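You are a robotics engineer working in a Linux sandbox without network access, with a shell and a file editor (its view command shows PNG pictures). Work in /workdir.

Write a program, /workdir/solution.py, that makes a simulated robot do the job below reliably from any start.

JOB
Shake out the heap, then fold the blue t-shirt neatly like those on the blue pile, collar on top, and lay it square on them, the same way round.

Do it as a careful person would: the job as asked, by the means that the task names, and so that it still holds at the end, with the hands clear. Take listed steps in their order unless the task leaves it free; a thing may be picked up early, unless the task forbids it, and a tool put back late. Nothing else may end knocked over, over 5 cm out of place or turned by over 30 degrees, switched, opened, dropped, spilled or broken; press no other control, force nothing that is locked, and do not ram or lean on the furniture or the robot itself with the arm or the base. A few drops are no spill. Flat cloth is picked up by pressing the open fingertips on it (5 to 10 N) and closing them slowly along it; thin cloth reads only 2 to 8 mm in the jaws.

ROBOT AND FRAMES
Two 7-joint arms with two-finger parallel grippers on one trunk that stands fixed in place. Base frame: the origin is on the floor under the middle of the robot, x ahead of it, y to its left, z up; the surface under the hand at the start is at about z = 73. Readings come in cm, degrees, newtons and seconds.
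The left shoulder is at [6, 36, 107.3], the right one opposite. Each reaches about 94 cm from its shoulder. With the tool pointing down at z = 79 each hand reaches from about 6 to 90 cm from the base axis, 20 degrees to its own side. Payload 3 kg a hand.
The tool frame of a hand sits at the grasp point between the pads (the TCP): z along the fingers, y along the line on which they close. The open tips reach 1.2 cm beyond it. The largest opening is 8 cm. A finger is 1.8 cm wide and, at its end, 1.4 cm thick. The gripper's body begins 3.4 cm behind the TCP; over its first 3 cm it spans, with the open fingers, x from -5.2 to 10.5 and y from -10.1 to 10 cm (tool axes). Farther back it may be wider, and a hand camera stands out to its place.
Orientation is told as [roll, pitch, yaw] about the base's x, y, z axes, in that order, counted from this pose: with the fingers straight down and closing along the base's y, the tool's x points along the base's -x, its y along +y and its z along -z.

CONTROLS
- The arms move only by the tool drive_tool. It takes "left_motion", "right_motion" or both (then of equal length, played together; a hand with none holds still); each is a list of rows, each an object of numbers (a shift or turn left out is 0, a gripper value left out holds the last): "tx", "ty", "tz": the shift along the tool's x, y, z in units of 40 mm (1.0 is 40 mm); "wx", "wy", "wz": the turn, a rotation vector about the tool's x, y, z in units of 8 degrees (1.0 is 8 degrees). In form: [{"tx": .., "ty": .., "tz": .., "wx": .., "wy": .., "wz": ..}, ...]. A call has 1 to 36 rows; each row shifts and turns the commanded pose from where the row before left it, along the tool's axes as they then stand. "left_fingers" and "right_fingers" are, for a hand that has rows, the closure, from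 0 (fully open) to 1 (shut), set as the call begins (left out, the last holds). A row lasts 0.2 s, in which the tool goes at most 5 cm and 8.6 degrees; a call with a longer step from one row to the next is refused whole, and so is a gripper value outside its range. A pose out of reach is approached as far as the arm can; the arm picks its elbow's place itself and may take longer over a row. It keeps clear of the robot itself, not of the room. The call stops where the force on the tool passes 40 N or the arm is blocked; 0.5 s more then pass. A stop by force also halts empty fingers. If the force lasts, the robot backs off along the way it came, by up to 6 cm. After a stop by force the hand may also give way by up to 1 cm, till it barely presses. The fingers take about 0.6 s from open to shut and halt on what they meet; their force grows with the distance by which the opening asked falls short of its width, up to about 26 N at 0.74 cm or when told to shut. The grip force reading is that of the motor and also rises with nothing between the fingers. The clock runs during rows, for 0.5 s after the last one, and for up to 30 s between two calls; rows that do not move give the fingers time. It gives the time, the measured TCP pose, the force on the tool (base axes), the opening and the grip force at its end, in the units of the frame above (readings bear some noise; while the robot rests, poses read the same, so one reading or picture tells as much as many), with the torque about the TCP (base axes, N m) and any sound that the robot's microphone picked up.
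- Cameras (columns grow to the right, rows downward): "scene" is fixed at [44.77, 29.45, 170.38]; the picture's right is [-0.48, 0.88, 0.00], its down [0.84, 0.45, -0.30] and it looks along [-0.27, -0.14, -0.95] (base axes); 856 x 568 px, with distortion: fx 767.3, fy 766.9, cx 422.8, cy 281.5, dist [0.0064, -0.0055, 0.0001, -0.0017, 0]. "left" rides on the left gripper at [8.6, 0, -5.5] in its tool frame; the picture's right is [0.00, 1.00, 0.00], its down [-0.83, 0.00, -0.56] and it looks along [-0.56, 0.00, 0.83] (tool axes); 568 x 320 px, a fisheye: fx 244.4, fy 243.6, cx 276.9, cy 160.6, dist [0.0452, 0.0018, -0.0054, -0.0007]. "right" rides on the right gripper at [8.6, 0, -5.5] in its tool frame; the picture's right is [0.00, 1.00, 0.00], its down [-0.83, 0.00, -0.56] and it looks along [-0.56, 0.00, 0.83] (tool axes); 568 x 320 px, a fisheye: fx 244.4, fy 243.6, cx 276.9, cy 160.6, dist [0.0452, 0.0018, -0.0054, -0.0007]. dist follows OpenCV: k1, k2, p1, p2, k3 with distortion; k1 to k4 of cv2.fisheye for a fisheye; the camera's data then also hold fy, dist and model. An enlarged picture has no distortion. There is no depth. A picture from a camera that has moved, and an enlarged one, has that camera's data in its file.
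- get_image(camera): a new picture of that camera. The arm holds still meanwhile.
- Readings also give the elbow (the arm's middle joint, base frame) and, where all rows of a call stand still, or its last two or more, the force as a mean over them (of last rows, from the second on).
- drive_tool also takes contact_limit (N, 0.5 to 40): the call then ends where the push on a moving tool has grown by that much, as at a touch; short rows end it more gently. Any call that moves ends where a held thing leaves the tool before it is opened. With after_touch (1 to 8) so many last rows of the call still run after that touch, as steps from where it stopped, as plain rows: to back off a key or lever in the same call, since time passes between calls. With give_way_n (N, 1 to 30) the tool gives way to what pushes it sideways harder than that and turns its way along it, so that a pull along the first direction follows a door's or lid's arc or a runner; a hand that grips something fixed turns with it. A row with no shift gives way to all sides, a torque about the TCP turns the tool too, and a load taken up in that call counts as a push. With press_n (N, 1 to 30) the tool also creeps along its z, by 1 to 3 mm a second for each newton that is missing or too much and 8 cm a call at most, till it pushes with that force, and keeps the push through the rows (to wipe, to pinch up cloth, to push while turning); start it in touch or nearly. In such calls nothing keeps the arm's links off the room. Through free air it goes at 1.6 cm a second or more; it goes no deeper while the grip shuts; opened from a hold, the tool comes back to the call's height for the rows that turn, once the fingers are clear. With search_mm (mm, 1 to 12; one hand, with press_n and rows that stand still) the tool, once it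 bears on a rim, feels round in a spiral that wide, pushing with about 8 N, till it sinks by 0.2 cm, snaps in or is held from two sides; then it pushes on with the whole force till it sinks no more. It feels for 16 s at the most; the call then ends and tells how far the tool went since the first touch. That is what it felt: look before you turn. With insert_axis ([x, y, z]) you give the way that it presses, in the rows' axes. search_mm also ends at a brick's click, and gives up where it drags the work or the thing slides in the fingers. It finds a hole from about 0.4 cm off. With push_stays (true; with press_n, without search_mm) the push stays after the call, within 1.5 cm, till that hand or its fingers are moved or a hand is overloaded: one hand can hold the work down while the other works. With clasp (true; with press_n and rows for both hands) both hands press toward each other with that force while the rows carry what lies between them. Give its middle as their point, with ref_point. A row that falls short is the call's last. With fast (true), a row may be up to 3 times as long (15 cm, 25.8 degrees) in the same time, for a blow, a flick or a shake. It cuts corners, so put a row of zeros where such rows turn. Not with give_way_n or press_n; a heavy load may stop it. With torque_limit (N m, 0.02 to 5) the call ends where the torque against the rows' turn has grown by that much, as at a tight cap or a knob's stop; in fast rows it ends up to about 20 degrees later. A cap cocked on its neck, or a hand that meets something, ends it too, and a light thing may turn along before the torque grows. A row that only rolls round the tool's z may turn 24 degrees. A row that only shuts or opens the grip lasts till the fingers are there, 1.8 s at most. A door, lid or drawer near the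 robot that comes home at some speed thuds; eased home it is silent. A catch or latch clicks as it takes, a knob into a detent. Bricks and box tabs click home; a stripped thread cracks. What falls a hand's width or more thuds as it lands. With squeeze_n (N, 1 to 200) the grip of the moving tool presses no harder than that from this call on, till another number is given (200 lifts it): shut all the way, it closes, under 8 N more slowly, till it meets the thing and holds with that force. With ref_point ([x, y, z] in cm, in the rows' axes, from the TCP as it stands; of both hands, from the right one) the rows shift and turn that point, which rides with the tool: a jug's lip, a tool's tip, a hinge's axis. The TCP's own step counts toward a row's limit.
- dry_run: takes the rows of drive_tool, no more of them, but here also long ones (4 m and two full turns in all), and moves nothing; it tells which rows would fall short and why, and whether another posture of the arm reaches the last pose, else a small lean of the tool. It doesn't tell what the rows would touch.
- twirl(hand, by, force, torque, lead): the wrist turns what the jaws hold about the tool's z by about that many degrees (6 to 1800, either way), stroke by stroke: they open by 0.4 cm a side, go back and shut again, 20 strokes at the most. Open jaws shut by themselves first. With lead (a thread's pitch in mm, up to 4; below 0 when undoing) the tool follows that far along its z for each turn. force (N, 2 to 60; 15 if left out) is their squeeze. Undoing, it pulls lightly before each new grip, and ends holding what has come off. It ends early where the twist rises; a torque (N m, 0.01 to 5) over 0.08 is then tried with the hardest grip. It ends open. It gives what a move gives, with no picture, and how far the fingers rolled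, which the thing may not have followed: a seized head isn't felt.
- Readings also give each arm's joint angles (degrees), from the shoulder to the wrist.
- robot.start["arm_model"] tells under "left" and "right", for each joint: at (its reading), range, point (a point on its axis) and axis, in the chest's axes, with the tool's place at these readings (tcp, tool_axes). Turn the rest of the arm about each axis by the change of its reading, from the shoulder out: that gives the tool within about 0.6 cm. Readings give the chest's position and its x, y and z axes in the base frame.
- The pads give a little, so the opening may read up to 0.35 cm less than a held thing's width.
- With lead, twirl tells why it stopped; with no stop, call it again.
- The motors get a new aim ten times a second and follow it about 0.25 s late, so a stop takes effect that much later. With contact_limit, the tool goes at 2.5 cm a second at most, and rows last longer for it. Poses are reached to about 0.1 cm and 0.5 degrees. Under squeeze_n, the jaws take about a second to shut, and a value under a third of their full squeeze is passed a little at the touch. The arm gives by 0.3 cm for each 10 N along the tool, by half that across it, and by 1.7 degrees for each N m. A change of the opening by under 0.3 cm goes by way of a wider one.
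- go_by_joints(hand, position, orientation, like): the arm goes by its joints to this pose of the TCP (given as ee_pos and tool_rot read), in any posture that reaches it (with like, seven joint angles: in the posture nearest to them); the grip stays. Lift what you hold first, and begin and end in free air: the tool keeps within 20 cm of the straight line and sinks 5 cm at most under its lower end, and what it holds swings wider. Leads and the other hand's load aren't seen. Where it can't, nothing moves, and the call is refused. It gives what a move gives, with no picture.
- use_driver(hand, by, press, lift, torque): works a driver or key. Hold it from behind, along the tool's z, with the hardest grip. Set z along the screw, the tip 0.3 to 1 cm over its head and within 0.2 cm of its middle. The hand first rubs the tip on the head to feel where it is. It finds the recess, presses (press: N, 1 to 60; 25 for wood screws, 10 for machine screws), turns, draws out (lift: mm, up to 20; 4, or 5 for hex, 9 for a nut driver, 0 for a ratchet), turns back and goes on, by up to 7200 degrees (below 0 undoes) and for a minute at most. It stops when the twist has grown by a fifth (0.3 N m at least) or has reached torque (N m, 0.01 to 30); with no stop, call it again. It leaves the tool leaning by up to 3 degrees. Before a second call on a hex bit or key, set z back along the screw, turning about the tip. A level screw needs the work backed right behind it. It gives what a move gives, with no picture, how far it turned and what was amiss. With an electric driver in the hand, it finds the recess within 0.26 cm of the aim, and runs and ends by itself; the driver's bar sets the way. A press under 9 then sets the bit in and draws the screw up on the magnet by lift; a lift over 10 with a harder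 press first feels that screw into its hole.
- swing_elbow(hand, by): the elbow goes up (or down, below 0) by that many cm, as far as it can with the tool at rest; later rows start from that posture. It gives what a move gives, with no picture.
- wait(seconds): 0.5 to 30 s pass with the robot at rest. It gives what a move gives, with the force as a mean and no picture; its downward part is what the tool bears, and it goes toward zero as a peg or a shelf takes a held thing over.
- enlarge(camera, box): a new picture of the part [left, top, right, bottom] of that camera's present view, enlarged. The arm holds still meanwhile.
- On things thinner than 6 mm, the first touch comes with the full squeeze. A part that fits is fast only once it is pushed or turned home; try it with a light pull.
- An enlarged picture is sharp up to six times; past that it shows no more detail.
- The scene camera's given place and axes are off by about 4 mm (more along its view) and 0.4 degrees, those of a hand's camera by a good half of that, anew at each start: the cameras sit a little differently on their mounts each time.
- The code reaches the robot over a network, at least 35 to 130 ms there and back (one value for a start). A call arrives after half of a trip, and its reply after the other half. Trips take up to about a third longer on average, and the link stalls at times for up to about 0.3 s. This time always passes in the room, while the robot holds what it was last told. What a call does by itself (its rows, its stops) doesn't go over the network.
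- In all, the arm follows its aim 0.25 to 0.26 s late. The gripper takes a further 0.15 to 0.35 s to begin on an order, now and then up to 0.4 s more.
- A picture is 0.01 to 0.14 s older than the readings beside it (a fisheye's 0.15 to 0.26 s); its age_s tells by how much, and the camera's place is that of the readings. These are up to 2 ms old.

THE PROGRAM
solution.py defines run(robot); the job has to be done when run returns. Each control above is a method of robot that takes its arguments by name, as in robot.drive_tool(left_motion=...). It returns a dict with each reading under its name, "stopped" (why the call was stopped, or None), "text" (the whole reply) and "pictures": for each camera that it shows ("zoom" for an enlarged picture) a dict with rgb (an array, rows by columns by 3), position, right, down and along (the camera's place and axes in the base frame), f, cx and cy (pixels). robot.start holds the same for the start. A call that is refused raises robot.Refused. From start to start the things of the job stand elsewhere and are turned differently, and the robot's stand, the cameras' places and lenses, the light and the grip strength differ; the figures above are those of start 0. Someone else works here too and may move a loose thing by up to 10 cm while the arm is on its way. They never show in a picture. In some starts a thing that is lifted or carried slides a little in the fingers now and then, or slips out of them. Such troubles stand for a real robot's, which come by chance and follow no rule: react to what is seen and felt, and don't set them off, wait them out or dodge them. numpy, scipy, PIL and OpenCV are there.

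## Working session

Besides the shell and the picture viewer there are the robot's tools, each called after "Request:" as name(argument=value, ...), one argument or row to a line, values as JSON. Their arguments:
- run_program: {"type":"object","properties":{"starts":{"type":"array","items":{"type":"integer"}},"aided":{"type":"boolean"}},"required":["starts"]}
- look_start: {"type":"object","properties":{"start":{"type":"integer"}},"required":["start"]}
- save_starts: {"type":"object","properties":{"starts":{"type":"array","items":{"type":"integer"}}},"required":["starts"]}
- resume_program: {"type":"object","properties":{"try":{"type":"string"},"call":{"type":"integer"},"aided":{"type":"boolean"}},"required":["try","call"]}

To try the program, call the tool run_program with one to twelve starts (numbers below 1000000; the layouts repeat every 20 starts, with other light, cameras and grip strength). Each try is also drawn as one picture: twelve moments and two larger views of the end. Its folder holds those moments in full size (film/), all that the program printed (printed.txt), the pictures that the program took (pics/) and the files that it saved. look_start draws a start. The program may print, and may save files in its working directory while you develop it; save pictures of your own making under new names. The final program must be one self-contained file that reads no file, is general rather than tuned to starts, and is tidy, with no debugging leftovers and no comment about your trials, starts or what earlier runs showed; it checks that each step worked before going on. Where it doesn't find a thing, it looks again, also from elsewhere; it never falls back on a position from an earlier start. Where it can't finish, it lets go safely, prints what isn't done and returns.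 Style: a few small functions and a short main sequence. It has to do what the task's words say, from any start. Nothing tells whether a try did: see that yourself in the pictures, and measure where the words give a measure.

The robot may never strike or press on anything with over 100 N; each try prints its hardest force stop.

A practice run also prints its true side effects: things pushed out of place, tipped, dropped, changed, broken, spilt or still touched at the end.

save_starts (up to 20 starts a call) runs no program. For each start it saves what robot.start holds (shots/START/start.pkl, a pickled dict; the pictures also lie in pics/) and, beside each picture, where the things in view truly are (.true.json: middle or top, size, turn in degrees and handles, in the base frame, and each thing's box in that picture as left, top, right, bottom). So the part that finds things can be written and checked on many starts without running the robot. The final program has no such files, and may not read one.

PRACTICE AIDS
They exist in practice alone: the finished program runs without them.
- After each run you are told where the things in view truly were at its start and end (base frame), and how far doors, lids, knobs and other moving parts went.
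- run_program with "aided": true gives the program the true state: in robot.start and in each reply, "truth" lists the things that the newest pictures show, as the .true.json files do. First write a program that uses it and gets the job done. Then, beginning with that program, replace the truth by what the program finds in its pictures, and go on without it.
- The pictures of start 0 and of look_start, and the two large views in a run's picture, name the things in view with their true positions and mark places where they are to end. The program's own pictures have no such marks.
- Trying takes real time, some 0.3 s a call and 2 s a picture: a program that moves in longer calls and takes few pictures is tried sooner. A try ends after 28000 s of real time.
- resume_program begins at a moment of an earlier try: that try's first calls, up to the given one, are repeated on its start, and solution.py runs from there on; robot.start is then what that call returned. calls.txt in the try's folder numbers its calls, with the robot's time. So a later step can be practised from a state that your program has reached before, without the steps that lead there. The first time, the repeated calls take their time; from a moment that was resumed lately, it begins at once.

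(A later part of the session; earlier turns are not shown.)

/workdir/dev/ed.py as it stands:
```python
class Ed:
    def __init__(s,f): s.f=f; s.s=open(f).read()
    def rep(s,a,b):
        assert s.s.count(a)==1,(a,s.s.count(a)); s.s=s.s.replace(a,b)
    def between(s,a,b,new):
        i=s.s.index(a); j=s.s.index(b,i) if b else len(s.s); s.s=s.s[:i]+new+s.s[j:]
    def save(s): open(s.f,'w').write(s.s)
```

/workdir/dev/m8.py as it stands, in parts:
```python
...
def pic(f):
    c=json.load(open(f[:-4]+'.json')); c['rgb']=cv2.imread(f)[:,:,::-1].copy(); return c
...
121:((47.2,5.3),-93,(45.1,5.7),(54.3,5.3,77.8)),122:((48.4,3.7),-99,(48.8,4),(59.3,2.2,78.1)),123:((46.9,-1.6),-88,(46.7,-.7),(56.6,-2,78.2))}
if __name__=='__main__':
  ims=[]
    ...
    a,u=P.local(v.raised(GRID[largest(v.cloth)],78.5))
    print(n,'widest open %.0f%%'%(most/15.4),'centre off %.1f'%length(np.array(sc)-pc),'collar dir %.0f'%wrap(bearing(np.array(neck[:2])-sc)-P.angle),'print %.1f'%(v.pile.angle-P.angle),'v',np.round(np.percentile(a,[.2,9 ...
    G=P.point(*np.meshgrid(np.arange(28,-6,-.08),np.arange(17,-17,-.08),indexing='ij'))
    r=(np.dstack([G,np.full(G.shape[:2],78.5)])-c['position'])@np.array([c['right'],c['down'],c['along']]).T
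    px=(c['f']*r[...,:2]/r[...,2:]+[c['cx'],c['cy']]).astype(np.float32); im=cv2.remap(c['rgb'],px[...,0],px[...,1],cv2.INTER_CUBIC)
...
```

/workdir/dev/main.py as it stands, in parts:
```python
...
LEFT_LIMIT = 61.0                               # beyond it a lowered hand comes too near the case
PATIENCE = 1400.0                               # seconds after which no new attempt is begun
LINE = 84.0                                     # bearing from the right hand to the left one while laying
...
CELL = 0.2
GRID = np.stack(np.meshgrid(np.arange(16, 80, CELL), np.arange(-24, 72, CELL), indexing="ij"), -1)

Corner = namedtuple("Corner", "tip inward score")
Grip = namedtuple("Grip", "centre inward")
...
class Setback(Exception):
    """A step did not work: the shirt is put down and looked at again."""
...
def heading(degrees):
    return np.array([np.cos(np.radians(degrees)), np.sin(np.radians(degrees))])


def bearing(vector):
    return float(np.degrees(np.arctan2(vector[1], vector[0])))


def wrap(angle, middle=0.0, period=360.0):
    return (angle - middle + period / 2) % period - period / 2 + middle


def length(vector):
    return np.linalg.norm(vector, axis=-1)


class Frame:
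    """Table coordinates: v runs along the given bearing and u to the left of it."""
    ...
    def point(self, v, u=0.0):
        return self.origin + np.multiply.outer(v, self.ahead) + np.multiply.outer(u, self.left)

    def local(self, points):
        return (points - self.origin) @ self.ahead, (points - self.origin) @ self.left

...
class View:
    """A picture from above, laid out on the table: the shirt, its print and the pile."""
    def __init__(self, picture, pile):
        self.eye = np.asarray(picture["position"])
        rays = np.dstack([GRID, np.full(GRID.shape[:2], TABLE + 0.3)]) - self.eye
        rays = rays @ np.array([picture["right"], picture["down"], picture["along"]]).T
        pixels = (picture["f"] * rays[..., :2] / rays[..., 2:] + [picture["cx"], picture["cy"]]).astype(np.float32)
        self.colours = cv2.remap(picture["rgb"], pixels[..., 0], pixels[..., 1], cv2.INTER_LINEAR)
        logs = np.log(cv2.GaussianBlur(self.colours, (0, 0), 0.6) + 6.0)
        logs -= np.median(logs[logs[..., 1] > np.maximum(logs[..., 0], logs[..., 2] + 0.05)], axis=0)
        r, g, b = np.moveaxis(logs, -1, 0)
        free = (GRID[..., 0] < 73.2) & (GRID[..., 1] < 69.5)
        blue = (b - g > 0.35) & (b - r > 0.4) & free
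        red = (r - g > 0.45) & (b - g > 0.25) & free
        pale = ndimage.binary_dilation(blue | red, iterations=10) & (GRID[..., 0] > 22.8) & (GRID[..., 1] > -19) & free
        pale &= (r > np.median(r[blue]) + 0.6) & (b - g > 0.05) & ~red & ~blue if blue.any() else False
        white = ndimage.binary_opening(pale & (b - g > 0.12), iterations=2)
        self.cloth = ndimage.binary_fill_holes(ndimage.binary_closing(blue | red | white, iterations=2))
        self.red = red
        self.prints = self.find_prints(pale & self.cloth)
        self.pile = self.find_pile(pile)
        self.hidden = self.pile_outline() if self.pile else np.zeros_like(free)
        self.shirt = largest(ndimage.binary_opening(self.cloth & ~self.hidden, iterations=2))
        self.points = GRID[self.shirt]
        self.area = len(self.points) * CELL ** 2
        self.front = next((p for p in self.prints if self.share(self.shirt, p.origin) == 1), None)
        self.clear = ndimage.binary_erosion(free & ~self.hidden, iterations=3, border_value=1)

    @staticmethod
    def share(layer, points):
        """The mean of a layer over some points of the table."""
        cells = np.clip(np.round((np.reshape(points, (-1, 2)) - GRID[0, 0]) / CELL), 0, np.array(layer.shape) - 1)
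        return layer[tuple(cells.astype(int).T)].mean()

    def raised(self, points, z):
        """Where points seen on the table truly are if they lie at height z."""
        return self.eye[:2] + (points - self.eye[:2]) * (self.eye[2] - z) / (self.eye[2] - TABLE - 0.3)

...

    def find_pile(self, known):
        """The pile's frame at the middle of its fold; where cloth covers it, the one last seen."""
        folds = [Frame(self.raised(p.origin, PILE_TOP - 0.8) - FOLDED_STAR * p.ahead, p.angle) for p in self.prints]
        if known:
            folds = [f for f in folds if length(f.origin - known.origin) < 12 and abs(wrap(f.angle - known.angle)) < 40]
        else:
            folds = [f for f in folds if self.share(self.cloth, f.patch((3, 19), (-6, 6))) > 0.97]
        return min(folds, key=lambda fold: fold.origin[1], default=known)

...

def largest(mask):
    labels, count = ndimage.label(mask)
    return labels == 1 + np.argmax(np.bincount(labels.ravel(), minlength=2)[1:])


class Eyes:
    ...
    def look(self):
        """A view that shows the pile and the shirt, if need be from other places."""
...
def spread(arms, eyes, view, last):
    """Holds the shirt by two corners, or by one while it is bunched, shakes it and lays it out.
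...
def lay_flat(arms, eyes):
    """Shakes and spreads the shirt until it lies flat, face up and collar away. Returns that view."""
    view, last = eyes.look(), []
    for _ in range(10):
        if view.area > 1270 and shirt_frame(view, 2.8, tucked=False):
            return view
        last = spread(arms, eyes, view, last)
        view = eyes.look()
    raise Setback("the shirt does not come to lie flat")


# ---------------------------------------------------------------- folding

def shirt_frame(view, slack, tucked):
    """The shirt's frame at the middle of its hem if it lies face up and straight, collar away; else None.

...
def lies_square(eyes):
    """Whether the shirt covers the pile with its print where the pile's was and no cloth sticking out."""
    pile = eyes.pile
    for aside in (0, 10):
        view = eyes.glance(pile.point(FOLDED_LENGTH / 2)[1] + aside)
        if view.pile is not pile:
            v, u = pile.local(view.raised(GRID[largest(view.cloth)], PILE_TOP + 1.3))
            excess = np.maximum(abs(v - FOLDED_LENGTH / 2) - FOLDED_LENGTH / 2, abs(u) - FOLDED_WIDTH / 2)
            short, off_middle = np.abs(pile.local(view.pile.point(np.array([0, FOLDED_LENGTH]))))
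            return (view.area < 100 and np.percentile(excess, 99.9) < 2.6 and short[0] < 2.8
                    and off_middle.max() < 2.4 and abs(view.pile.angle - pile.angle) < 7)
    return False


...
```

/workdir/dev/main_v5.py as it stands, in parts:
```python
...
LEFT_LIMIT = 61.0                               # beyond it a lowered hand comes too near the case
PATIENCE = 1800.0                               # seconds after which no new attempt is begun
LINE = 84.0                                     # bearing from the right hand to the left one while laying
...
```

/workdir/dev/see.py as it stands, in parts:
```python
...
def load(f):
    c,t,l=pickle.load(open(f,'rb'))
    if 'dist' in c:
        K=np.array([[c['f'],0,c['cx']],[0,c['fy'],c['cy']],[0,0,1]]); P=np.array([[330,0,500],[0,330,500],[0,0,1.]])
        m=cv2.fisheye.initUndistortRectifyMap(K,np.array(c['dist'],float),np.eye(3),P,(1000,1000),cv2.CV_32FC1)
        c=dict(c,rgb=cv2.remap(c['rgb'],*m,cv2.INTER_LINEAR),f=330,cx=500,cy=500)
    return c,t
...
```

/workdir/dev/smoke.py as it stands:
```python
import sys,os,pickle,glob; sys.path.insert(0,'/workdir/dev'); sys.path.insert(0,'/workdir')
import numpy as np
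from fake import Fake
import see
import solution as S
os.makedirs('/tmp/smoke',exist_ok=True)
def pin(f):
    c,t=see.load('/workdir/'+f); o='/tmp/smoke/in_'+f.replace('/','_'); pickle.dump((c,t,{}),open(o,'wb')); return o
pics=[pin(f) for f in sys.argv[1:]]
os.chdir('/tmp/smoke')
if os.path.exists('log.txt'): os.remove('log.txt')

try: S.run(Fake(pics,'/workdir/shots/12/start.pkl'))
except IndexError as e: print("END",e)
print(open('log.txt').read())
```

View /workdir/dev/t.png

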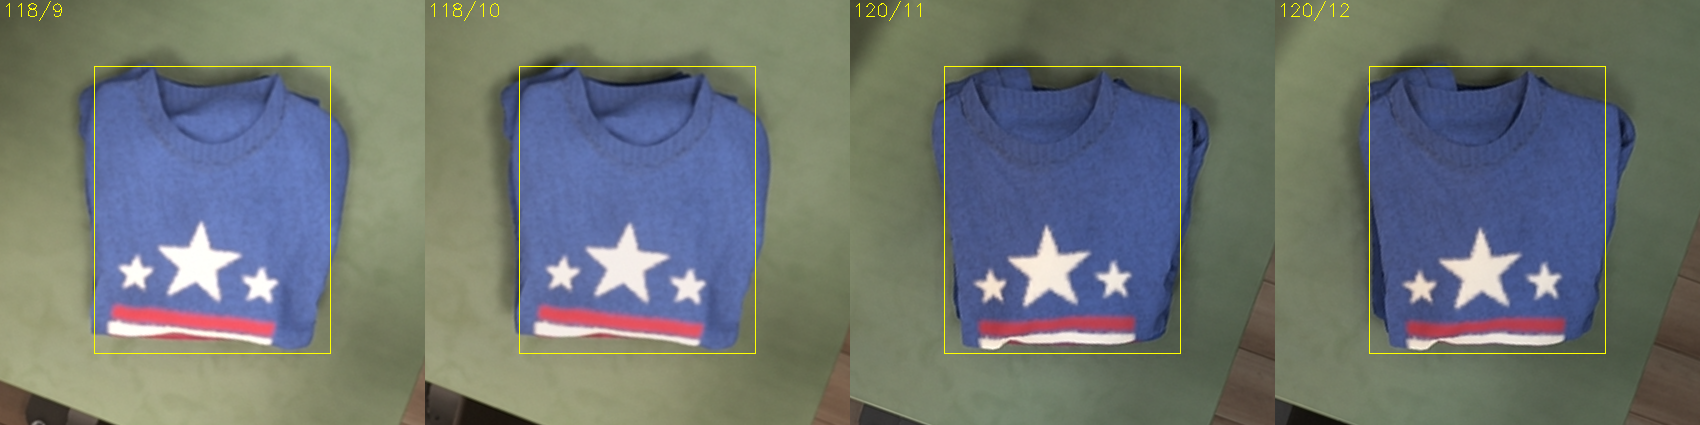

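```bash
cd /workdir; cat > /tmp/e.py <<'E'
import sys; sys.path.insert(0,'dev')
from ed import Ed
e=Ed('dev/main.py')
e.rep("self.prints = self.find_prints(pale & self.cloth)","self.prints = find_prints(pale & self.cloth, red)")
e.between("    @staticmethod\n    def find_prints","    def find_pile","")
e.rep('''def largest(mask):''','''def blobs(mask):
    """The middle, the narrow axis and the two sizes of each patch of a mask."""
    labels, _ = ndimage.label(mask)
    for label in np.flatnonzero(np.bincount(labels.ravel())[1:] * CELL ** 2 > 6) + 1:
        points = GRID[labels == label]
        spreads, axes = np.linalg.eigh(np.cov(points.T))
        yield Blob(points.mean(0), axes[:, 0], *np.sqrt(12 * spreads))


def find_prints(white, red):
    """Frames at the big star of each print that lies flat, pointing away from its white stripe, or else the red one."""
    stripes = [(blob, near, far) for mask, near, far in ((white, 4.6, 7), (red, 3.4, 5.4))
               for blob in blobs(mask) if blob.narrow < 2.4 and 10.5 < blob.long < 15.5]
    prints = []
    for star in (blob.middle for blob in blobs(white) if blob.narrow > 3.5 and blob.long < 6.5):
        for stripe, near, far in stripes:
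            ahead = stripe.across * ((star - stripe.middle) @ stripe.across)
            if near < length(ahead) and length(star - stripe.middle) < far:
                prints.append(Frame(star, bearing(ahead)))
                break
    return prints


def largest(mask):''')
e.rep('''Corner = namedtuple(''','''Blob = namedtuple("Blob", "middle across narrow long")
Corner = namedtuple(''')
e.between("    view, last = eyes.look(), []","\n\n\n# ---------------------------------------------------------------- folding",'''    view, last = eyes.look(), []
    while view.area < 1270 or not shirt_frame(view, 2.8, tucked=False):
        if arms.state["clock"] > PATIENCE:
            raise Setback("the shirt does not come to lie flat")
        last = spread(arms, eyes, view, last)
        view = eyes.look()
    return view''')
e.rep("PATIENCE = 1400.0","PATIENCE = 1800.0")
e.rep("short[0] < 2.8","short[0] < 2.1")
e.save()
E
python /tmp/e.py; cat > /tmp/f.py <<'E'
import sys,glob,re; sys.path.insert(0,'dev')
from m8 import *
import see, main, main_v6
from multiprocessing import Pool
def one(f):
    c=pic(f) if f.endswith('png') else see.load(f)[0]
    a,b=main_v6.View(c,None),main.View(c,None)
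    key=lambda v:sorted((*np.round(p.origin,2),round(p.angle,2)) for p in v.prints)
    A,B=key(a),key(b)
    return f,[x for x in A if x not in B],[x for x in B if x not in A]
fs=sorted(glob.glob('runs/033_*/pics/*_zoom.png')+glob.glob('runs/03[12]_*/p*.pkl')+glob.glob('runs/029_*/p*.pkl'))
with Pool(4) as p: R=p.map(one,fs)
print(len(fs)); ims=[]
for f,lost,new in R:
    if lost or new:
        print(f,'lost',np.round(lost,1).tolist(),'new',np.round(new,1).tolist())
        c=pic(f) if f.endswith('png') else see.load(f)[0]; im=np.ascontiguousarray(main.View(c,None).colours[::-1,::-1])
        px=lambda p:(int((71.9-p[1])/CELL),int((79.9-p[0])/CELL))
        for x,y,a in new: cv2.line(im,px((x,y)),px(np.array([x,y])+12*heading(a)),(255,255,0),1)
        cv2.putText(im,f[5:32],(2,14),0,.5,(255,255,0),1); ims.append(cv2.resize(im,None,fx=.75,fy=.75))
while len(ims)%5: ims.append(np.zeros_like(ims[0]))
cv2.imwrite('dev/t.png',np.vstack([np.hstack(ims[i:i+5]) for i in range(0,len(ims),5)])[:,:,::-1])
E
python /tmp/f.py
```

```text
693
runs/031_start90/p07_left.pkl lost [] new [[47.8, 43.6, 76.7]]
runs/033_start118/pics/159_zoom.png lost [] new [[39.2, 3.0, 14.8]]
runs/033_start118/pics/162_zoom.png lost [] new [[39.2, 1.8, 14.6]]
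runs/033_start118/pics/165_zoom.png lost [] new [[39.2, 1.8, 14.6]]
runs/033_start120/pics/201_zoom.png lost [] new [[39.4, -0.9, 22.4]]
runs/033_start120/pics/204_zoom.png lost [] new [[39.4, -2.5, 22.2]]
runs/033_start120/pics/208_zoom.png lost [] new [[39.4, -3.1, 22.2]]
```

View /workdir/dev/t.png

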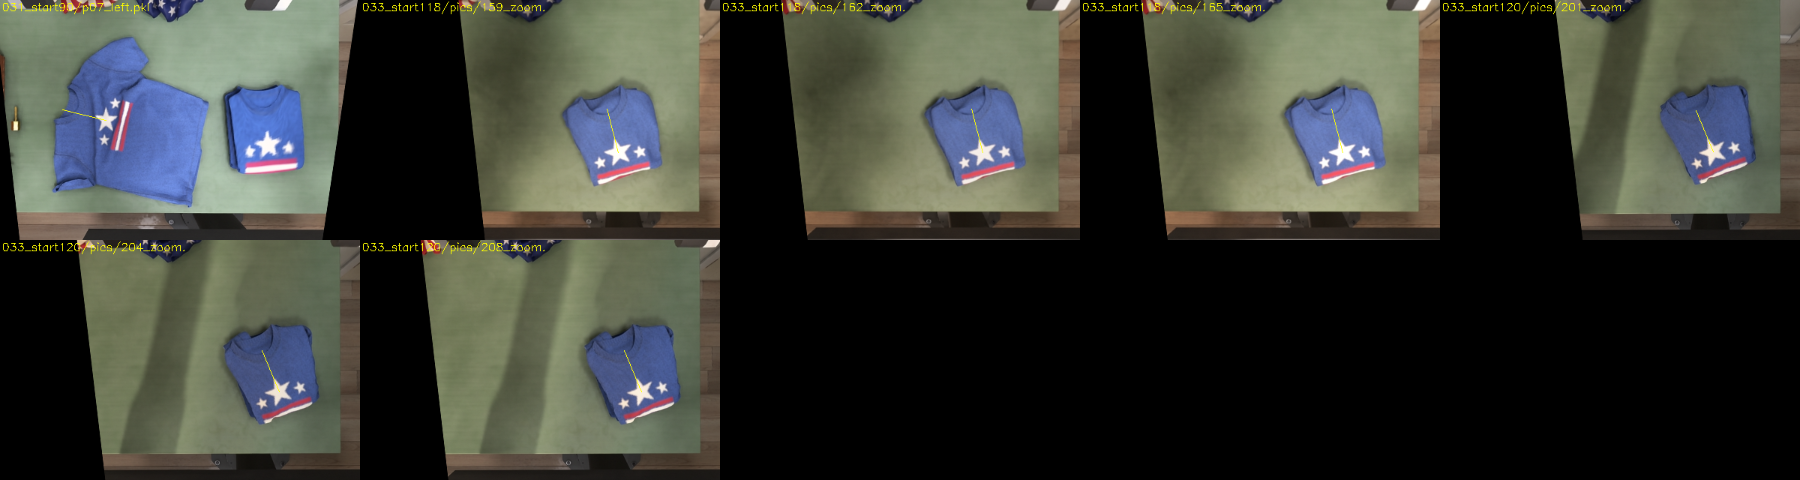

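```bash
cd /workdir; cat > /tmp/g.py <<'E'
import sys,glob; sys.path.insert(0,'dev')
from m8 import *
class FakeEyes:
    def __init__(s,pile,f): s.pile,s.f=pile,f
    def glance(s,y): s.v=View(pic(s.f),s.pile); return s.v
for n,k in [(n,0) for n in T]+[(118,9),(120,11)]:
    fs=sorted(glob.glob(f'runs/033_start{n}/pics/*_zoom.png'),key=lambda f:int(f.split('/')[-1].split('_')[0]))
    pile=View(pic(fs[k-2]),View(pic(fs[0]),None).pile).pile; e=FakeEyes(pile,fs[k-1])
    print(n,k,lies_square(e),np.round(pile.local(e.v.pile.origin),1),round(e.v.pile.angle-pile.angle,1))
E
python /tmp/g.py; cat dev/main.py dev/dbg.py > solution.py; sed -i "s/^FAULT = list(.*/FAULT = []/" solution.py; python dev/smoke.py runs/031_start95/p0[2-9]*.pkl runs/031_start95/p10* 2>&1 | grep -c . ; python dev/smoke.py runs/031_start95/p0[7-9]*.pkl runs/031_start95/p10* 2>&1 | tail -3; cp dev/main.py solution.py; cp dev/main.py dev/main_v7.py; diff dev/main_v6.py solution.py
```

```text
112 0 True [-0.6 -0.6] 1.3
113 0 True [ 0.2 -0.1] 1.2
114 0 True [0.6 0.1] 0.1
115 0 True [-1.1  0.7] -5.7
116 0 True [-0.8  0.8] -2.1
117 0 True [ 0.3 -0.4] 0.2
118 0 True [-0.3  0.5] 1.8
119 0 True [0.5 0.4] 2.5
120 0 True [0.4 0.6] -0.2
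121 0 False [-2.6  0.7] -3.1
122 0 True [ 0.5 -0.4] 0.4
123 0 True [-0.3  0.6] -3.2
118 9 False [-0.7  2. ] -8.2
120 11 True [-0.9  1. ] 1.5
163
#51 [glance<lies_square] PIC 4 76.4s 0.27 81.4
<< square True

25c25
< PATIENCE = 1400.0                               # seconds after which no new attempt is begun
---
> PATIENCE = 1800.0                               # seconds after which no new attempt is begun
37a38
> Blob = namedtuple("Blob", "middle across narrow long")
312c313
<         self.prints = self.find_prints(pale & self.cloth)
---
>         self.prints = find_prints(pale & self.cloth, red)
331,346d331
<     @staticmethod
<     def find_prints(white):
<         """Frames at the big star of each print that lies flat, pointing to the collar."""
<         labels, count = ndimage.label(white)
<         stars, stripes = [], []
<         for blob in (GRID[labels == k] for k in np.flatnonzero(np.bincount(labels.ravel())[1:] * CELL ** 2 > 6) + 1):
<             spreads, axes = np.linalg.eigh(np.cov(blob.T))
<             narrow, long = np.sqrt(12 * spreads)
<             if narrow > 3.5 and long < 6.5:
<                 stars.append(blob.mean(0))
<             elif narrow < 2.4 and 10.5 < long < 15.5:
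<                 stripes.append((blob.mean(0), axes[:, 0]))
<         return [Frame(star, bearing(across * ((star - middle) @ across)))
<                 for star, (middle, across) in product(stars, stripes)
<                 if 4.6 < abs((star - middle) @ across) <= length(star - middle) < 7]
< 
421a407,429
> def blobs(mask):
>     """The middle, the narrow axis and the two sizes of each patch of a mask."""
>     labels, _ = ndimage.label(mask)
>     for label in np.flatnonzero(np.bincount(labels.ravel())[1:] * CELL ** 2 > 6) + 1:
>         points = GRID[labels == label]
>         spreads, axes = np.linalg.eigh(np.cov(points.T))
>         yield Blob(points.mean(0), axes[:, 0], *np.sqrt(12 * spreads))
> 
> 
> def find_prints(white, red):
>     """Frames at the big star of each print that lies flat, pointing away from its white stripe, or else the red one."""
>     stripes = [(blob, near, far) for mask, near, far in ((white, 4.6, 7), (red, 3.4, 5.4))
>                for blob in blobs(mask) if blob.narrow < 2.4 and 10.5 < blob.long < 15.5]
>     prints = []
>     for star in (blob.middle for blob in blobs(white) if blob.narrow > 3.5 and blob.long < 6.5):
>         for stripe, near, far in stripes:
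>             ahead = stripe.across * ((star - stripe.middle) @ stripe.across)
>             if near < length(ahead) and length(star - stripe.middle) < far:
>                 prints.append(Frame(star, bearing(ahead)))
>                 break
>     return prints
> 
> 
623,625c631,633
<     for _ in range(10):
<         if view.area > 1270 and shirt_frame(view, 2.8, tucked=False):
<             return view
---
>     while view.area < 1270 or not shirt_frame(view, 2.8, tucked=False):
>         if arms.state["clock"] > PATIENCE:
>             raise Setback("the shirt does not come to lie flat")
628c636
<     raise Setback("the shirt does not come to lie flat")
---
>     return view
722c730
<             return (view.area < 100 and np.percentile(excess, 99.9) < 2.6 and short[0] < 2.8
---
>             return (view.area < 100 and np.percentile(excess, 99.9) < 2.6 and short[0] < 2.1
```

Request:
run_program(
  starts=[124,125,126,127,128,129,130,131,132,133,134,135],
)

```text
start 124: the program ran to its end; ended at 256 s after 122 calls; force stops 0; side effects: none; picture: runs/034_start124/film.png
truly, at the start (base frame, cm): blue t-shirt middle [35.0, 26.0, 76.5], its own corners (two of the hem, then the upper outer ends) [[34.3, 21.8, 73.1], [32.3, 26.9, 73.2], [34.3, 37.0, 73.2], [40.7, 22.2, 73.1]], the middle of its top edge [34.8, 28.0, 79.5], 18% lying open; folded blue t-shirt middle [54.0, -2.8, 76.1], turned -88.0 degrees; folded blue t-shirt middle [55.0, -2.3, 74.0], turned -91.0 degrees; brass hasp pin middle [48.1, 67.0, 73.9], turned -90.0 degrees; cedar flag case middle [46.0, 81.8, 75.5], turned -90.0 degrees
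truly, at the end (base frame, cm): blue t-shirt middle [53.6, -2.7, 79.0], its own corners (two of the hem, then the upper outer ends) [[62.8, 2.7, 78.2], [62.6, -6.1, 77.5], [57.0, 0.6, 79.0], [56.4, -3.7, 79.7]], the middle of its top edge [63.1, -2.2, 78.8], 24% lying open; folded blue t-shirt middle [54.0, -2.8, 76.1], turned -88.0 degrees; folded blue t-shirt middle [55.0, -2.3, 74.0], turned -91.0 degrees
truly, parts that move: cedar case lid turns from 0 (shut) to 100 (open) degrees: 100 at the start, 100 to 100 on the way, 100 at the end

start 125: the program ran to its end; ended at 264 s after 123 calls; force stops 0; side effects: none; picture: runs/034_start125/film.png
truly, at the start (base frame, cm): blue t-shirt middle [34.6, 25.3, 76.3], its own corners (two of the hem, then the upper outer ends) [[42.6, 26.2, 73.1], [35.5, 25.1, 73.1], [29.8, 35.2, 73.1], [40.2, 18.1, 73.1]], the middle of its top edge [26.1, 27.7, 73.5], 20% lying open; folded blue t-shirt middle [43.6, -0.3, 76.1], turned -70.0 degrees; folded blue t-shirt middle [44.5, 0.6, 74.0], turned -73.0 degrees; brass hasp pin middle [48.1, 67.0, 73.9], turned -90.0 degrees
truly, at the end (base frame, cm): blue t-shirt middle [43.1, 0.1, 78.4], its own corners (two of the hem, then the upper outer ends) [[50.0, 8.6, 79.2], [53.7, -0.2, 78.2], [46.1, 4.4, 77.7], [48.8, -2.9, 78.7]], the middle of its top edge [52.2, 3.6, 78.4], 27% lying open; folded blue t-shirt middle [43.6, -0.3, 76.1], turned -70.0 degrees; folded blue t-shirt middle [44.5, 0.6, 74.0], turned -73.0 degrees
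truly, parts that move: cedar case lid turns from 0 (shut) to 100 (open) degrees: 100 at the start, 100 to 100 on the way, 100 at the end

start 126: the program ran to its end; ended at 373 s after 182 calls; force stops 0; side effects: none; picture: runs/034_start126/film.png
truly, at the start (base frame, cm): blue t-shirt middle [35.0, 26.0, 76.5], its own corners (two of the hem, then the upper outer ends) [[34.3, 21.8, 73.1], [32.3, 26.9, 73.2], [34.3, 37.0, 73.2], [40.7, 22.2, 73.1]], the middle of its top edge [34.8, 28.0, 79.5], 18% lying open; folded blue t-shirt middle [52.0, -1.6, 76.1], turned -64.0 degrees; folded blue t-shirt middle [52.7, -1.0, 74.0], turned -67.0 degrees; brass hasp pin middle [48.1, 67.0, 73.9], turned -90.0 degrees; blue star banner middle [82.9, 24.8, 75.1], its own corners [[81.7, 33.5, 73.1], [74.0, 24.7, 73.9], [91.1, 19.5, 73.1], [81.6, 32.8, 74.2]], 25% lying open
truly, at the end (base frame, cm): blue t-shirt middle [50.6, -1.4, 78.6], its own corners (two of the hem, then the upper outer ends) [[56.7, 9.7, 76.7], [59.5, -3.1, 79.5], [55.5, 0.3, 78.7], [56.4, -1.7, 79.7]], the middle of its top edge [59.2, 3.7, 78.1], 28% lying open; folded blue t-shirt middle [51.5, -2.1, 76.1], turned -65.0 degrees; folded blue t-shirt middle [52.5, -1.3, 74.0], turned -68.0 degrees
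truly, parts that move: cedar case lid turns from 0 (shut) to 100 (open) degrees: 100 at the start, 100 to 100 on the way, 100 at the end

start 127: the program ran to its end; ended at 239 s after 106 calls; force stops 0; side effects: none; picture: runs/034_start127/film.png
truly, at the start (base frame, cm): blue t-shirt middle [34.6, 25.3, 76.3], its own corners (two of the hem, then the upper outer ends) [[42.6, 26.2, 73.1], [35.5, 25.1, 73.1], [29.8, 35.2, 73.1], [40.2, 18.1, 73.1]], the middle of its top edge [26.1, 27.7, 73.5], 20% lying open; folded blue t-shirt middle [41.2, 0.3, 76.1], turned -102.0 degrees; folded blue t-shirt middle [42.2, 0.1, 74.0], turned -104.0 degrees; brass hasp pin middle [48.1, 67.0, 73.9], turned -90.0 degrees
truly, at the end (base frame, cm): blue t-shirt middle [41.7, 0.9, 78.5], its own corners (two of the hem, then the upper outer ends) [[53.1, 6.4, 77.9], [50.9, -4.6, 78.4], [46.8, 2.4, 77.8], [47.4, -2.9, 79.1]], the middle of its top edge [51.2, -1.8, 78.4], 27% lying open; folded blue t-shirt middle [41.2, 0.3, 76.1], turned -102.0 degrees; folded blue t-shirt middle [42.2, 0.1, 74.0], turned -104.0 degrees
truly, parts that move: cedar case lid turns from 0 (shut) to 100 (open) degrees: 100 at the start, 100 to 100 on the way, 100 at the end

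start 128: the program ran to its end; ended at 310 s after 138 calls; force stops 0; side effects: none; picture: runs/034_start128/film.png
truly, at the start (base frame, cm): blue t-shirt middle [35.0, 28.0, 76.5], its own corners (two of the hem, then the upper outer ends) [[35.7, 32.2, 73.1], [37.7, 27.1, 73.2], [35.7, 17.0, 73.2], [29.3, 31.8, 73.1]], the middle of its top edge [35.2, 26.0, 79.5], 18% lying open; folded blue t-shirt middle [42.3, 2.3, 76.1], turned -75.0 degrees; folded blue t-shirt middle [43.3, 3.5, 74.0], turned -77.0 degrees; brass hasp pin middle [48.1, 67.0, 73.9], turned -90.0 degrees
truly, at the end (base frame, cm): blue t-shirt middle [42.5, 2.9, 78.7], its own corners (two of the hem, then the upper outer ends) [[49.1, 10.9, 79.6], [49.8, -0.1, 79.3], [46.6, 4.1, 77.9], [48.5, 1.2, 79.1]], the middle of its top edge [51.7, 7.2, 77.5], 27% lying open; folded blue t-shirt middle [42.3, 2.3, 76.1], turned -75.0 degrees; folded blue t-shirt middle [43.3, 3.5, 74.0], turned -77.0 degrees
truly, parts that move: cedar case lid turns from 0 (shut) to 100 (open) degrees: 100 at the start, 100 to 100 on the way, 100 at the end

start 129: the program ran to its end; ended at 584 s after 280 calls; force stops 1, the hardest at 40 N; side effects: none; picture: runs/034_start129/film.png
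truly, at the start (base frame, cm): blue t-shirt middle [35.0, 28.1, 76.5], its own corners (two of the hem, then the upper outer ends) [[35.7, 32.2, 73.1], [37.6, 27.1, 73.2], [35.7, 17.0, 73.2], [29.2, 31.9, 73.1]], the middle of its top edge [35.2, 26.0, 79.5], 18% lying open; brass hasp pin middle [48.1, 67.0, 73.9], turned -90.0 degrees; folded blue t-shirt middle [45.6, 2.1, 76.1], turned -71.0 degrees; folded blue t-shirt middle [46.5, 3.1, 74.0], turned -74.0 degrees; cedar flag case middle [46.0, 81.8, 75.5], turned -90.0 degrees; cedar case lid middle [45.9, 99.5, 91.3], turned to 100.0 degrees (shut 0.0, open 100.0)
truly, at the end (base frame, cm): blue t-shirt middle [44.6, 3.2, 79.0], its own corners (two of the hem, then the upper outer ends) [[53.2, 10.2, 79.6], [54.4, 0.5, 79.3], [47.9, 5.3, 79.3], [43.7, 7.3, 79.7]], the middle of its top edge [53.9, 6.1, 78.7], 25% lying open; folded blue t-shirt middle [45.6, 1.9, 76.1], turned -72.0 degrees; folded blue t-shirt middle [46.5, 3.1, 74.0], turned -75.0 degrees
truly, parts that move: cedar case lid turns from 0 (shut) to 100 (open) degrees: 100 at the start, 100 to 100 on the way, 100 at the end
setback: the shirt did not come taut

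start 130: the program ran to its end; ended at 315 s after 144 calls; force stops 0; side effects: none; picture: runs/034_start130/film.png
truly, at the start (base frame, cm): blue t-shirt middle [34.6, 25.4, 76.3], its own corners (two of the hem, then the upper outer ends) [[42.6, 26.2, 73.1], [35.4, 25.1, 73.1], [29.8, 35.2, 73.1], [40.2, 18.1, 73.1]], the middle of its top edge [26.1, 27.7, 73.5], 20% lying open; folded blue t-shirt middle [45.8, 2.1, 76.1], turned -85.0 degrees; brass hasp pin middle [48.1, 67.0, 73.9], turned -90.0 degrees; folded blue t-shirt middle [47.0, 2.8, 74.0], turned -88.0 degrees; cedar flag case middle [46.0, 81.8, 75.5], turned -90.0 degrees
truly, at the end (base frame, cm): blue t-shirt middle [45.4, 2.4, 78.5], its own corners (two of the hem, then the upper outer ends) [[56.4, 8.8, 78.4], [57.0, -2.2, 78.5], [48.9, 0.3, 79.4], [47.8, 2.1, 78.9]], the middle of its top edge [53.9, 4.5, 78.7], 27% lying open; folded blue t-shirt middle [45.8, 2.1, 76.1], turned -85.0 degrees; folded blue t-shirt middle [47.0, 2.8, 74.0], turned -88.0 degrees
truly, parts that move: cedar case lid turns from 0 (shut) to 100 (open) degrees: 100 at the start, 100 to 100 on the way, 100 at the end

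start 131: the program ran to its end; ended at 301 s after 144 calls; force stops 0; side effects: none; picture: runs/034_start131/film.png
truly, at the start (base frame, cm): blue t-shirt middle [34.6, 25.4, 76.3], its own corners (two of the hem, then the upper outer ends) [[42.6, 26.2, 73.1], [35.4, 25.1, 73.1], [29.8, 35.2, 73.1], [40.2, 18.1, 73.1]], the middle of its top edge [26.1, 27.7, 73.5], 20% lying open; folded blue t-shirt middle [46.5, -3.7, 76.1], turned -97.0 degrees; folded blue t-shirt middle [47.5, -4.0, 74.0], turned -99.0 degrees; brass hasp pin middle [48.1, 67.0, 73.9], turned -90.0 degrees
truly, at the end (base frame, cm): blue t-shirt middle [46.1, -3.2, 78.7], its own corners (two of the hem, then the upper outer ends) [[56.9, 0.2, 77.9], [52.2, -9.5, 79.8], [51.7, -4.4, 77.9], [51.0, -5.2, 79.3]], the middle of its top edge [56.5, -3.7, 78.9], 26% lying open; folded blue t-shirt middle [46.5, -3.7, 76.1], turned -97.0 degrees; folded blue t-shirt middle [47.5, -4.0, 74.0], turned -99.0 degrees
truly, parts that move: cedar case lid turns from 0 (shut) to 100 (open) degrees: 100 at the start, 100 to 100 on the way, 100 at the end

start 132: the program ran to its end; ended at 238 s after 112 calls; force stops 0; side effects: none; picture: runs/034_start132/film.png
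truly, at the start (base frame, cm): blue t-shirt middle [35.4, 28.7, 76.3], its own corners (two of the hem, then the upper outer ends) [[27.4, 27.8, 73.1], [34.5, 28.9, 73.1], [40.2, 18.8, 73.1], [29.8, 35.9, 73.1]], the middle of its top edge [43.9, 26.3, 73.5], 19% lying open; folded blue t-shirt middle [50.6, 1.2, 76.1], turned -88.0 degrees; folded blue t-shirt middle [51.6, 1.7, 74.0], turned -90.0 degrees; brass hasp pin middle [48.1, 67.0, 73.9], turned -90.0 degrees; cedar flag case middle [46.0, 81.8, 75.5], turned -90.0 degrees
truly, at the end (base frame, cm): blue t-shirt middle [49.7, 1.8, 79.1], its own corners (two of the hem, then the upper outer ends) [[58.1, 8.8, 77.3], [56.4, -2.8, 79.8], [54.3, 2.1, 78.7], [54.1, -1.1, 80.3]], the middle of its top edge [59.8, 2.9, 77.3], 25% lying open; folded blue t-shirt middle [50.6, 1.2, 76.1], turned -88.0 degrees; folded blue t-shirt middle [51.6, 1.7, 74.0], turned -90.0 degrees
truly, parts that move: cedar case lid turns from 0 (shut) to 100 (open) degrees: 100 at the start, 100 to 100 on the way, 100 at the end

start 133: the program ran to its end; ended at 214 s after 104 calls; force stops 0; side effects: none; picture: runs/034_start133/film.png
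truly, at the start (base frame, cm): blue t-shirt middle [35.4, 28.7, 76.3], its own corners (two of the hem, then the upper outer ends) [[27.4, 27.8, 73.1], [34.5, 28.9, 73.1], [40.2, 18.8, 73.1], [29.8, 35.9, 73.1]], the middle of its top edge [43.9, 26.3, 73.5], 19% lying open; folded blue t-shirt middle [47.9, 1.9, 76.1], turned -97.0 degrees; folded blue t-shirt middle [48.8, 1.5, 74.0], turned -100.0 degrees; blue star banner middle [82.9, 24.8, 75.1], its own corners [[81.7, 33.5, 73.1], [74.0, 24.7, 73.9], [91.1, 19.5, 73.1], [81.6, 32.8, 74.2]], 25% lying open; brass hasp pin middle [48.1, 67.0, 73.9], turned -90.0 degrees
truly, at the end (base frame, cm): blue t-shirt middle [47.1, 2.5, 78.6], its own corners (two of the hem, then the upper outer ends) [[56.1, 6.1, 79.6], [54.4, -3.1, 78.8], [51.1, 2.4, 78.7], [51.4, 3.1, 78.4]], the middle of its top edge [57.0, 2.2, 77.6], 26% lying open; folded blue t-shirt middle [47.9, 1.9, 76.1], turned -97.0 degrees; folded blue t-shirt middle [48.8, 1.5, 74.0], turned -100.0 degrees
truly, parts that move: cedar case lid turns from 0 (shut) to 100 (open) degrees: 100 at the start, 100 to 100 on the way, 100 at the end

start 134: the program ran to its end; ended at 643 s after 296 calls; force stops 0; side effects: none; picture: runs/034_start134/film.png
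truly, at the start (base frame, cm): blue t-shirt middle [35.0, 28.0, 76.5], its own corners (two of the hem, then the upper outer ends) [[35.7, 32.2, 73.1], [37.7, 27.1, 73.2], [35.7, 17.0, 73.2], [29.3, 31.8, 73.1]], the middle of its top edge [35.2, 26.0, 79.5], 18% lying open; folded blue t-shirt middle [51.4, 0.5, 76.1], turned -87.0 degrees; folded blue t-shirt middle [52.5, 1.1, 74.0], turned -90.0 degrees; blue star banner middle [82.9, 24.8, 75.1], its own corners [[81.7, 33.5, 73.1], [74.0, 24.7, 73.9], [91.1, 19.5, 73.1], [81.6, 32.8, 74.2]], 25% lying open; brass hasp pin middle [48.1, 67.0, 73.9], turned -90.0 degrees
truly, at the end (base frame, cm): blue t-shirt middle [51.0, 1.4, 78.3], its own corners (two of the hem, then the upper outer ends) [[61.9, 6.9, 78.1], [60.2, -3.8, 79.7], [55.6, 2.4, 78.1], [57.6, -1.5, 78.9]], the middle of its top edge [60.2, 2.2, 78.7], 28% lying open; folded blue t-shirt middle [51.4, 0.5, 76.1], turned -87.0 degrees; folded blue t-shirt middle [52.5, 1.1, 74.0], turned -90.0 degrees
truly, parts that move: cedar case lid turns from 0 (shut) to 100 (open) degrees: 100 at the start, 100 to 100 on the way, 100 at the end
setback: the shirt does not lie square on the pile

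start 135: the program ran to its end; ended at 267 s after 121 calls; force stops 0; side effects: none; picture: runs/034_start135/film.png
truly, at the start (base frame, cm): blue t-shirt middle [35.0, 26.0, 76.5], its own corners (two of the hem, then the upper outer ends) [[34.3, 21.8, 73.1], [32.3, 26.9, 73.2], [34.3, 37.0, 73.2], [40.7, 22.2, 73.1]], the middle of its top edge [34.8, 28.0, 79.5], 18% lying open; folded blue t-shirt middle [40.8, -0.3, 76.1], turned -97.0 degrees; folded blue t-shirt middle [41.8, -0.7, 74.0], turned -100.0 degrees; brass hasp pin middle [48.1, 67.0, 73.9], turned -90.0 degrees; cedar flag case middle [46.0, 81.8, 75.5], turned -90.0 degrees
truly, at the end (base frame, cm): blue t-shirt middle [41.2, 0.7, 78.8], its own corners (two of the hem, then the upper outer ends) [[50.4, 2.2, 79.5], [47.3, -8.3, 79.5], [44.8, -3.4, 80.3], [47.2, -1.2, 79.5]], the middle of its top edge [51.3, -0.1, 78.7], 28% lying open; folded blue t-shirt middle [40.8, -0.3, 76.1], turned -97.0 degrees; folded blue t-shirt middle [41.8, -0.7, 74.0], turned -100.0 degrees
truly, parts that move: cedar case lid turns from 0 (shut) to 100 (open) degrees: 100 at the start, 100 to 100 on the way, 100 at the end
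```

```bash
cd /workdir; cat > dev/m9.py <<'E'
import sys,glob,json; sys.path.insert(0,'dev')
from main import *
from m8 import pic
T={124:((54,-2.8),-88,(53.6,-2.7),(63.1,-2.2)),125:((43.6,-.3),-70,(43.1,.1),(52.2,3.6)),126:((51.5,-2.1),-65,(50.6,-1.4),(59.2,3.7)),
127:((41.2,.3),-102,(41.7,.9),(51.2,-1.8)),128:((42.3,2.3),-75,(42.5,2.9),(51.7,7.2)),129:((45.6,1.9),-72,(44.6,3.2),(53.9,6.1)),
130:((45.8,2.1),-85,(45.4,2.4),(53.9,4.5)),131:((46.5,-3.7),-97,(46.1,-3.2),(56.5,-3.7)),132:((50.6,1.2),-88,(49.7,1.8),(59.8,2.9)),
133:((47.9,1.9),-97,(47.1,2.5),(57,2.2)),134:((51.4,.5),-87,(51,1.4),(60.2,2.2)),135:((40.8,-.3),-97,(41.2,.7),(51.3,-.1))}
def files(n): return sorted(glob.glob(f'runs/034_start{n}/pics/*_zoom.png'),key=lambda f:int(f.split('/')[-1].split('_')[0]))
def frame(n): return Frame(np.array(T[n][0])-11.2*heading(T[n][1]+90),T[n][1]+90)
if __name__=='__main__':
  ims=[]
  for n,(pc,yaw,sc,neck) in T.items():
    fs=files(n); c=pic(fs[-1]); P=frame(n); v=View(c,P)
    most=max(View(pic(f),P).area for f in fs[:-1])
    a,u=P.local(v.raised(GRID[largest(v.cloth)],78.5))
    print(n,'widest open %.0f%%'%(most/15.4),'centre off %.1f'%length(np.array(sc)-pc),'collar dir %.0f'%wrap(bearing(np.array(neck[:2])-sc)-P.angle),'print %.1f'%(v.pile.angle-P.angle),'v',np.round(np.percentile(a,[.2,99.8]),1),'u',np.round(np.percentile(u,[.2,99.8]),1))
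    G=P.point(*np.meshgrid(np.arange(28,-6,-.08),np.arange(17,-17,-.08),indexing='ij'))
    r=(np.dstack([G,np.full(G.shape[:2],78.5)])-c['position'])@np.array([c['right'],c['down'],c['along']]).T
    px=(c['f']*r[...,:2]/r[...,2:]+[c['cx'],c['cy']]).astype(np.float32); im=cv2.remap(c['rgb'],px[...,0],px[...,1],cv2.INTER_CUBIC)
    cv2.rectangle(im,(int((17-9.45)/.08),int((28-22.65)/.08)),(int((17+9.45)/.08),int((28+.25)/.08)),(255,255,0),1)
    cv2.putText(im,str(n),(2,16),0,.6,(255,255,0),1); ims.append(im)
  cv2.imwrite('dev/t.png',np.vstack([np.hstack(ims[i:i+4]) for i in range(0,len(ims),4)])[:,:,::-1])
E
python dev/m9.py; cat > /tmp/c.py <<'E'
import sys,glob; sys.path.insert(0,'dev')
from m9 import *
ims=[]
for n in (126,129,134):
    for k,f in enumerate(files(n)):
        v=View(pic(f),frame(n)); im=np.ascontiguousarray(cv2.resize(v.colours[::-1,::-1][15:305,10:450],None,fx=.5,fy=.5,interpolation=cv2.INTER_AREA))
        cv2.putText(im,f'{n}/{k+1} A{v.area:.0f}',(2,11),0,.38,(255,255,0),1); ims.append(im)
while len(ims)%9: ims.append(np.zeros_like(ims[0]))
cv2.imwrite('dev/t2.png',np.vstack([np.hstack(ims[i:i+9]) for i in range(0,len(ims),9)])[:,:,::-1])
E
python /tmp/c.py; awk '{ if ($4=="enlarge"){k++; print "pic",k,"call",$1,$2"s", "drives since last:",n; n=0} else if ($4=="drive_tool") n++ }' runs/034_start129/calls.txt
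```

```text
124 widest open 90% centre off 0.4 collar dir 1 print -4.7 v [ 0.2 22.2] u [-9.5  9. ]
125 widest open 93% centre off 0.6 collar dir 1 print -0.0 v [ 0.1 21.7] u [-9.3 10.5]
126 widest open 90% centre off 1.1 collar dir 6 print 2.4 v [ 0.5 21.8] u [-9.9 11.1]
127 widest open 92% centre off 0.8 collar dir -4 print -0.7 v [ 0.8 22.2] u [-8.9 11. ]
128 widest open 92% centre off 0.6 collar dir 10 print 4.2 v [ 1.1 22.5] u [-9.2 11.2]
129 widest open 92% centre off 1.6 collar dir -1 print 3.3 v [ 0.5 21.8] u [-9.  10.4]
130 widest open 93% centre off 0.5 collar dir 9 print 4.4 v [ 0.  22.2] u [-9. 11.]
131 widest open 87% centre off 0.6 collar dir 4 print 0.5 v [ 0.5 21.9] u [-10.3  10.5]
132 widest open 90% centre off 1.1 collar dir 4 print 7.9 v [ 0.2 21.4] u [-8.6 10.9]
133 widest open 90% centre off 1.0 collar dir 5 print 2.7 v [ 0.8 21.4] u [-9.1 10.3]
134 widest open 90% centre off 1.0 collar dir 2 print 0.1 v [ 0.6 21.6] u [-9.7 11.6]
135 widest open 93% centre off 1.1 collar dir 2 print -2.9 v [ 1.3 22.5] u [-10.3  11.7]
pic 1 call 4 6.7s drives since last: 1
pic 2 call 16 30.0s drives since last: 9
pic 3 call 33 63.2s drives since last: 13
pic 4 call 50 99.7s drives since last: 13
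pic 5 call 64 127.4s drives since last: 10
pic 6 call 76 153.5s drives since last: 9
pic 7 call 88 177.2s drives since last: 9
pic 8 call 105 213.1s drives since last: 13
pic 9 call 121 245.6s drives since last: 13
pic 10 call 138 278.7s drives since last: 13
pic 11 call 150 302.4s drives since last: 9
pic 12 call 167 338.4s drives since last: 13
pic 13 call 184 370.9s drives since last: 13
pic 14 call 199 402.8s drives since last: 11
pic 15 call 216 441.3s drives since last: 13
pic 16 call 229 465.8s drives since last: 9
pic 17 call 246 506.5s drives since last: 13
pic 18 call 259 532.0s drives since last: 9
pic 19 call 280 584.1s drives since last: 17
```

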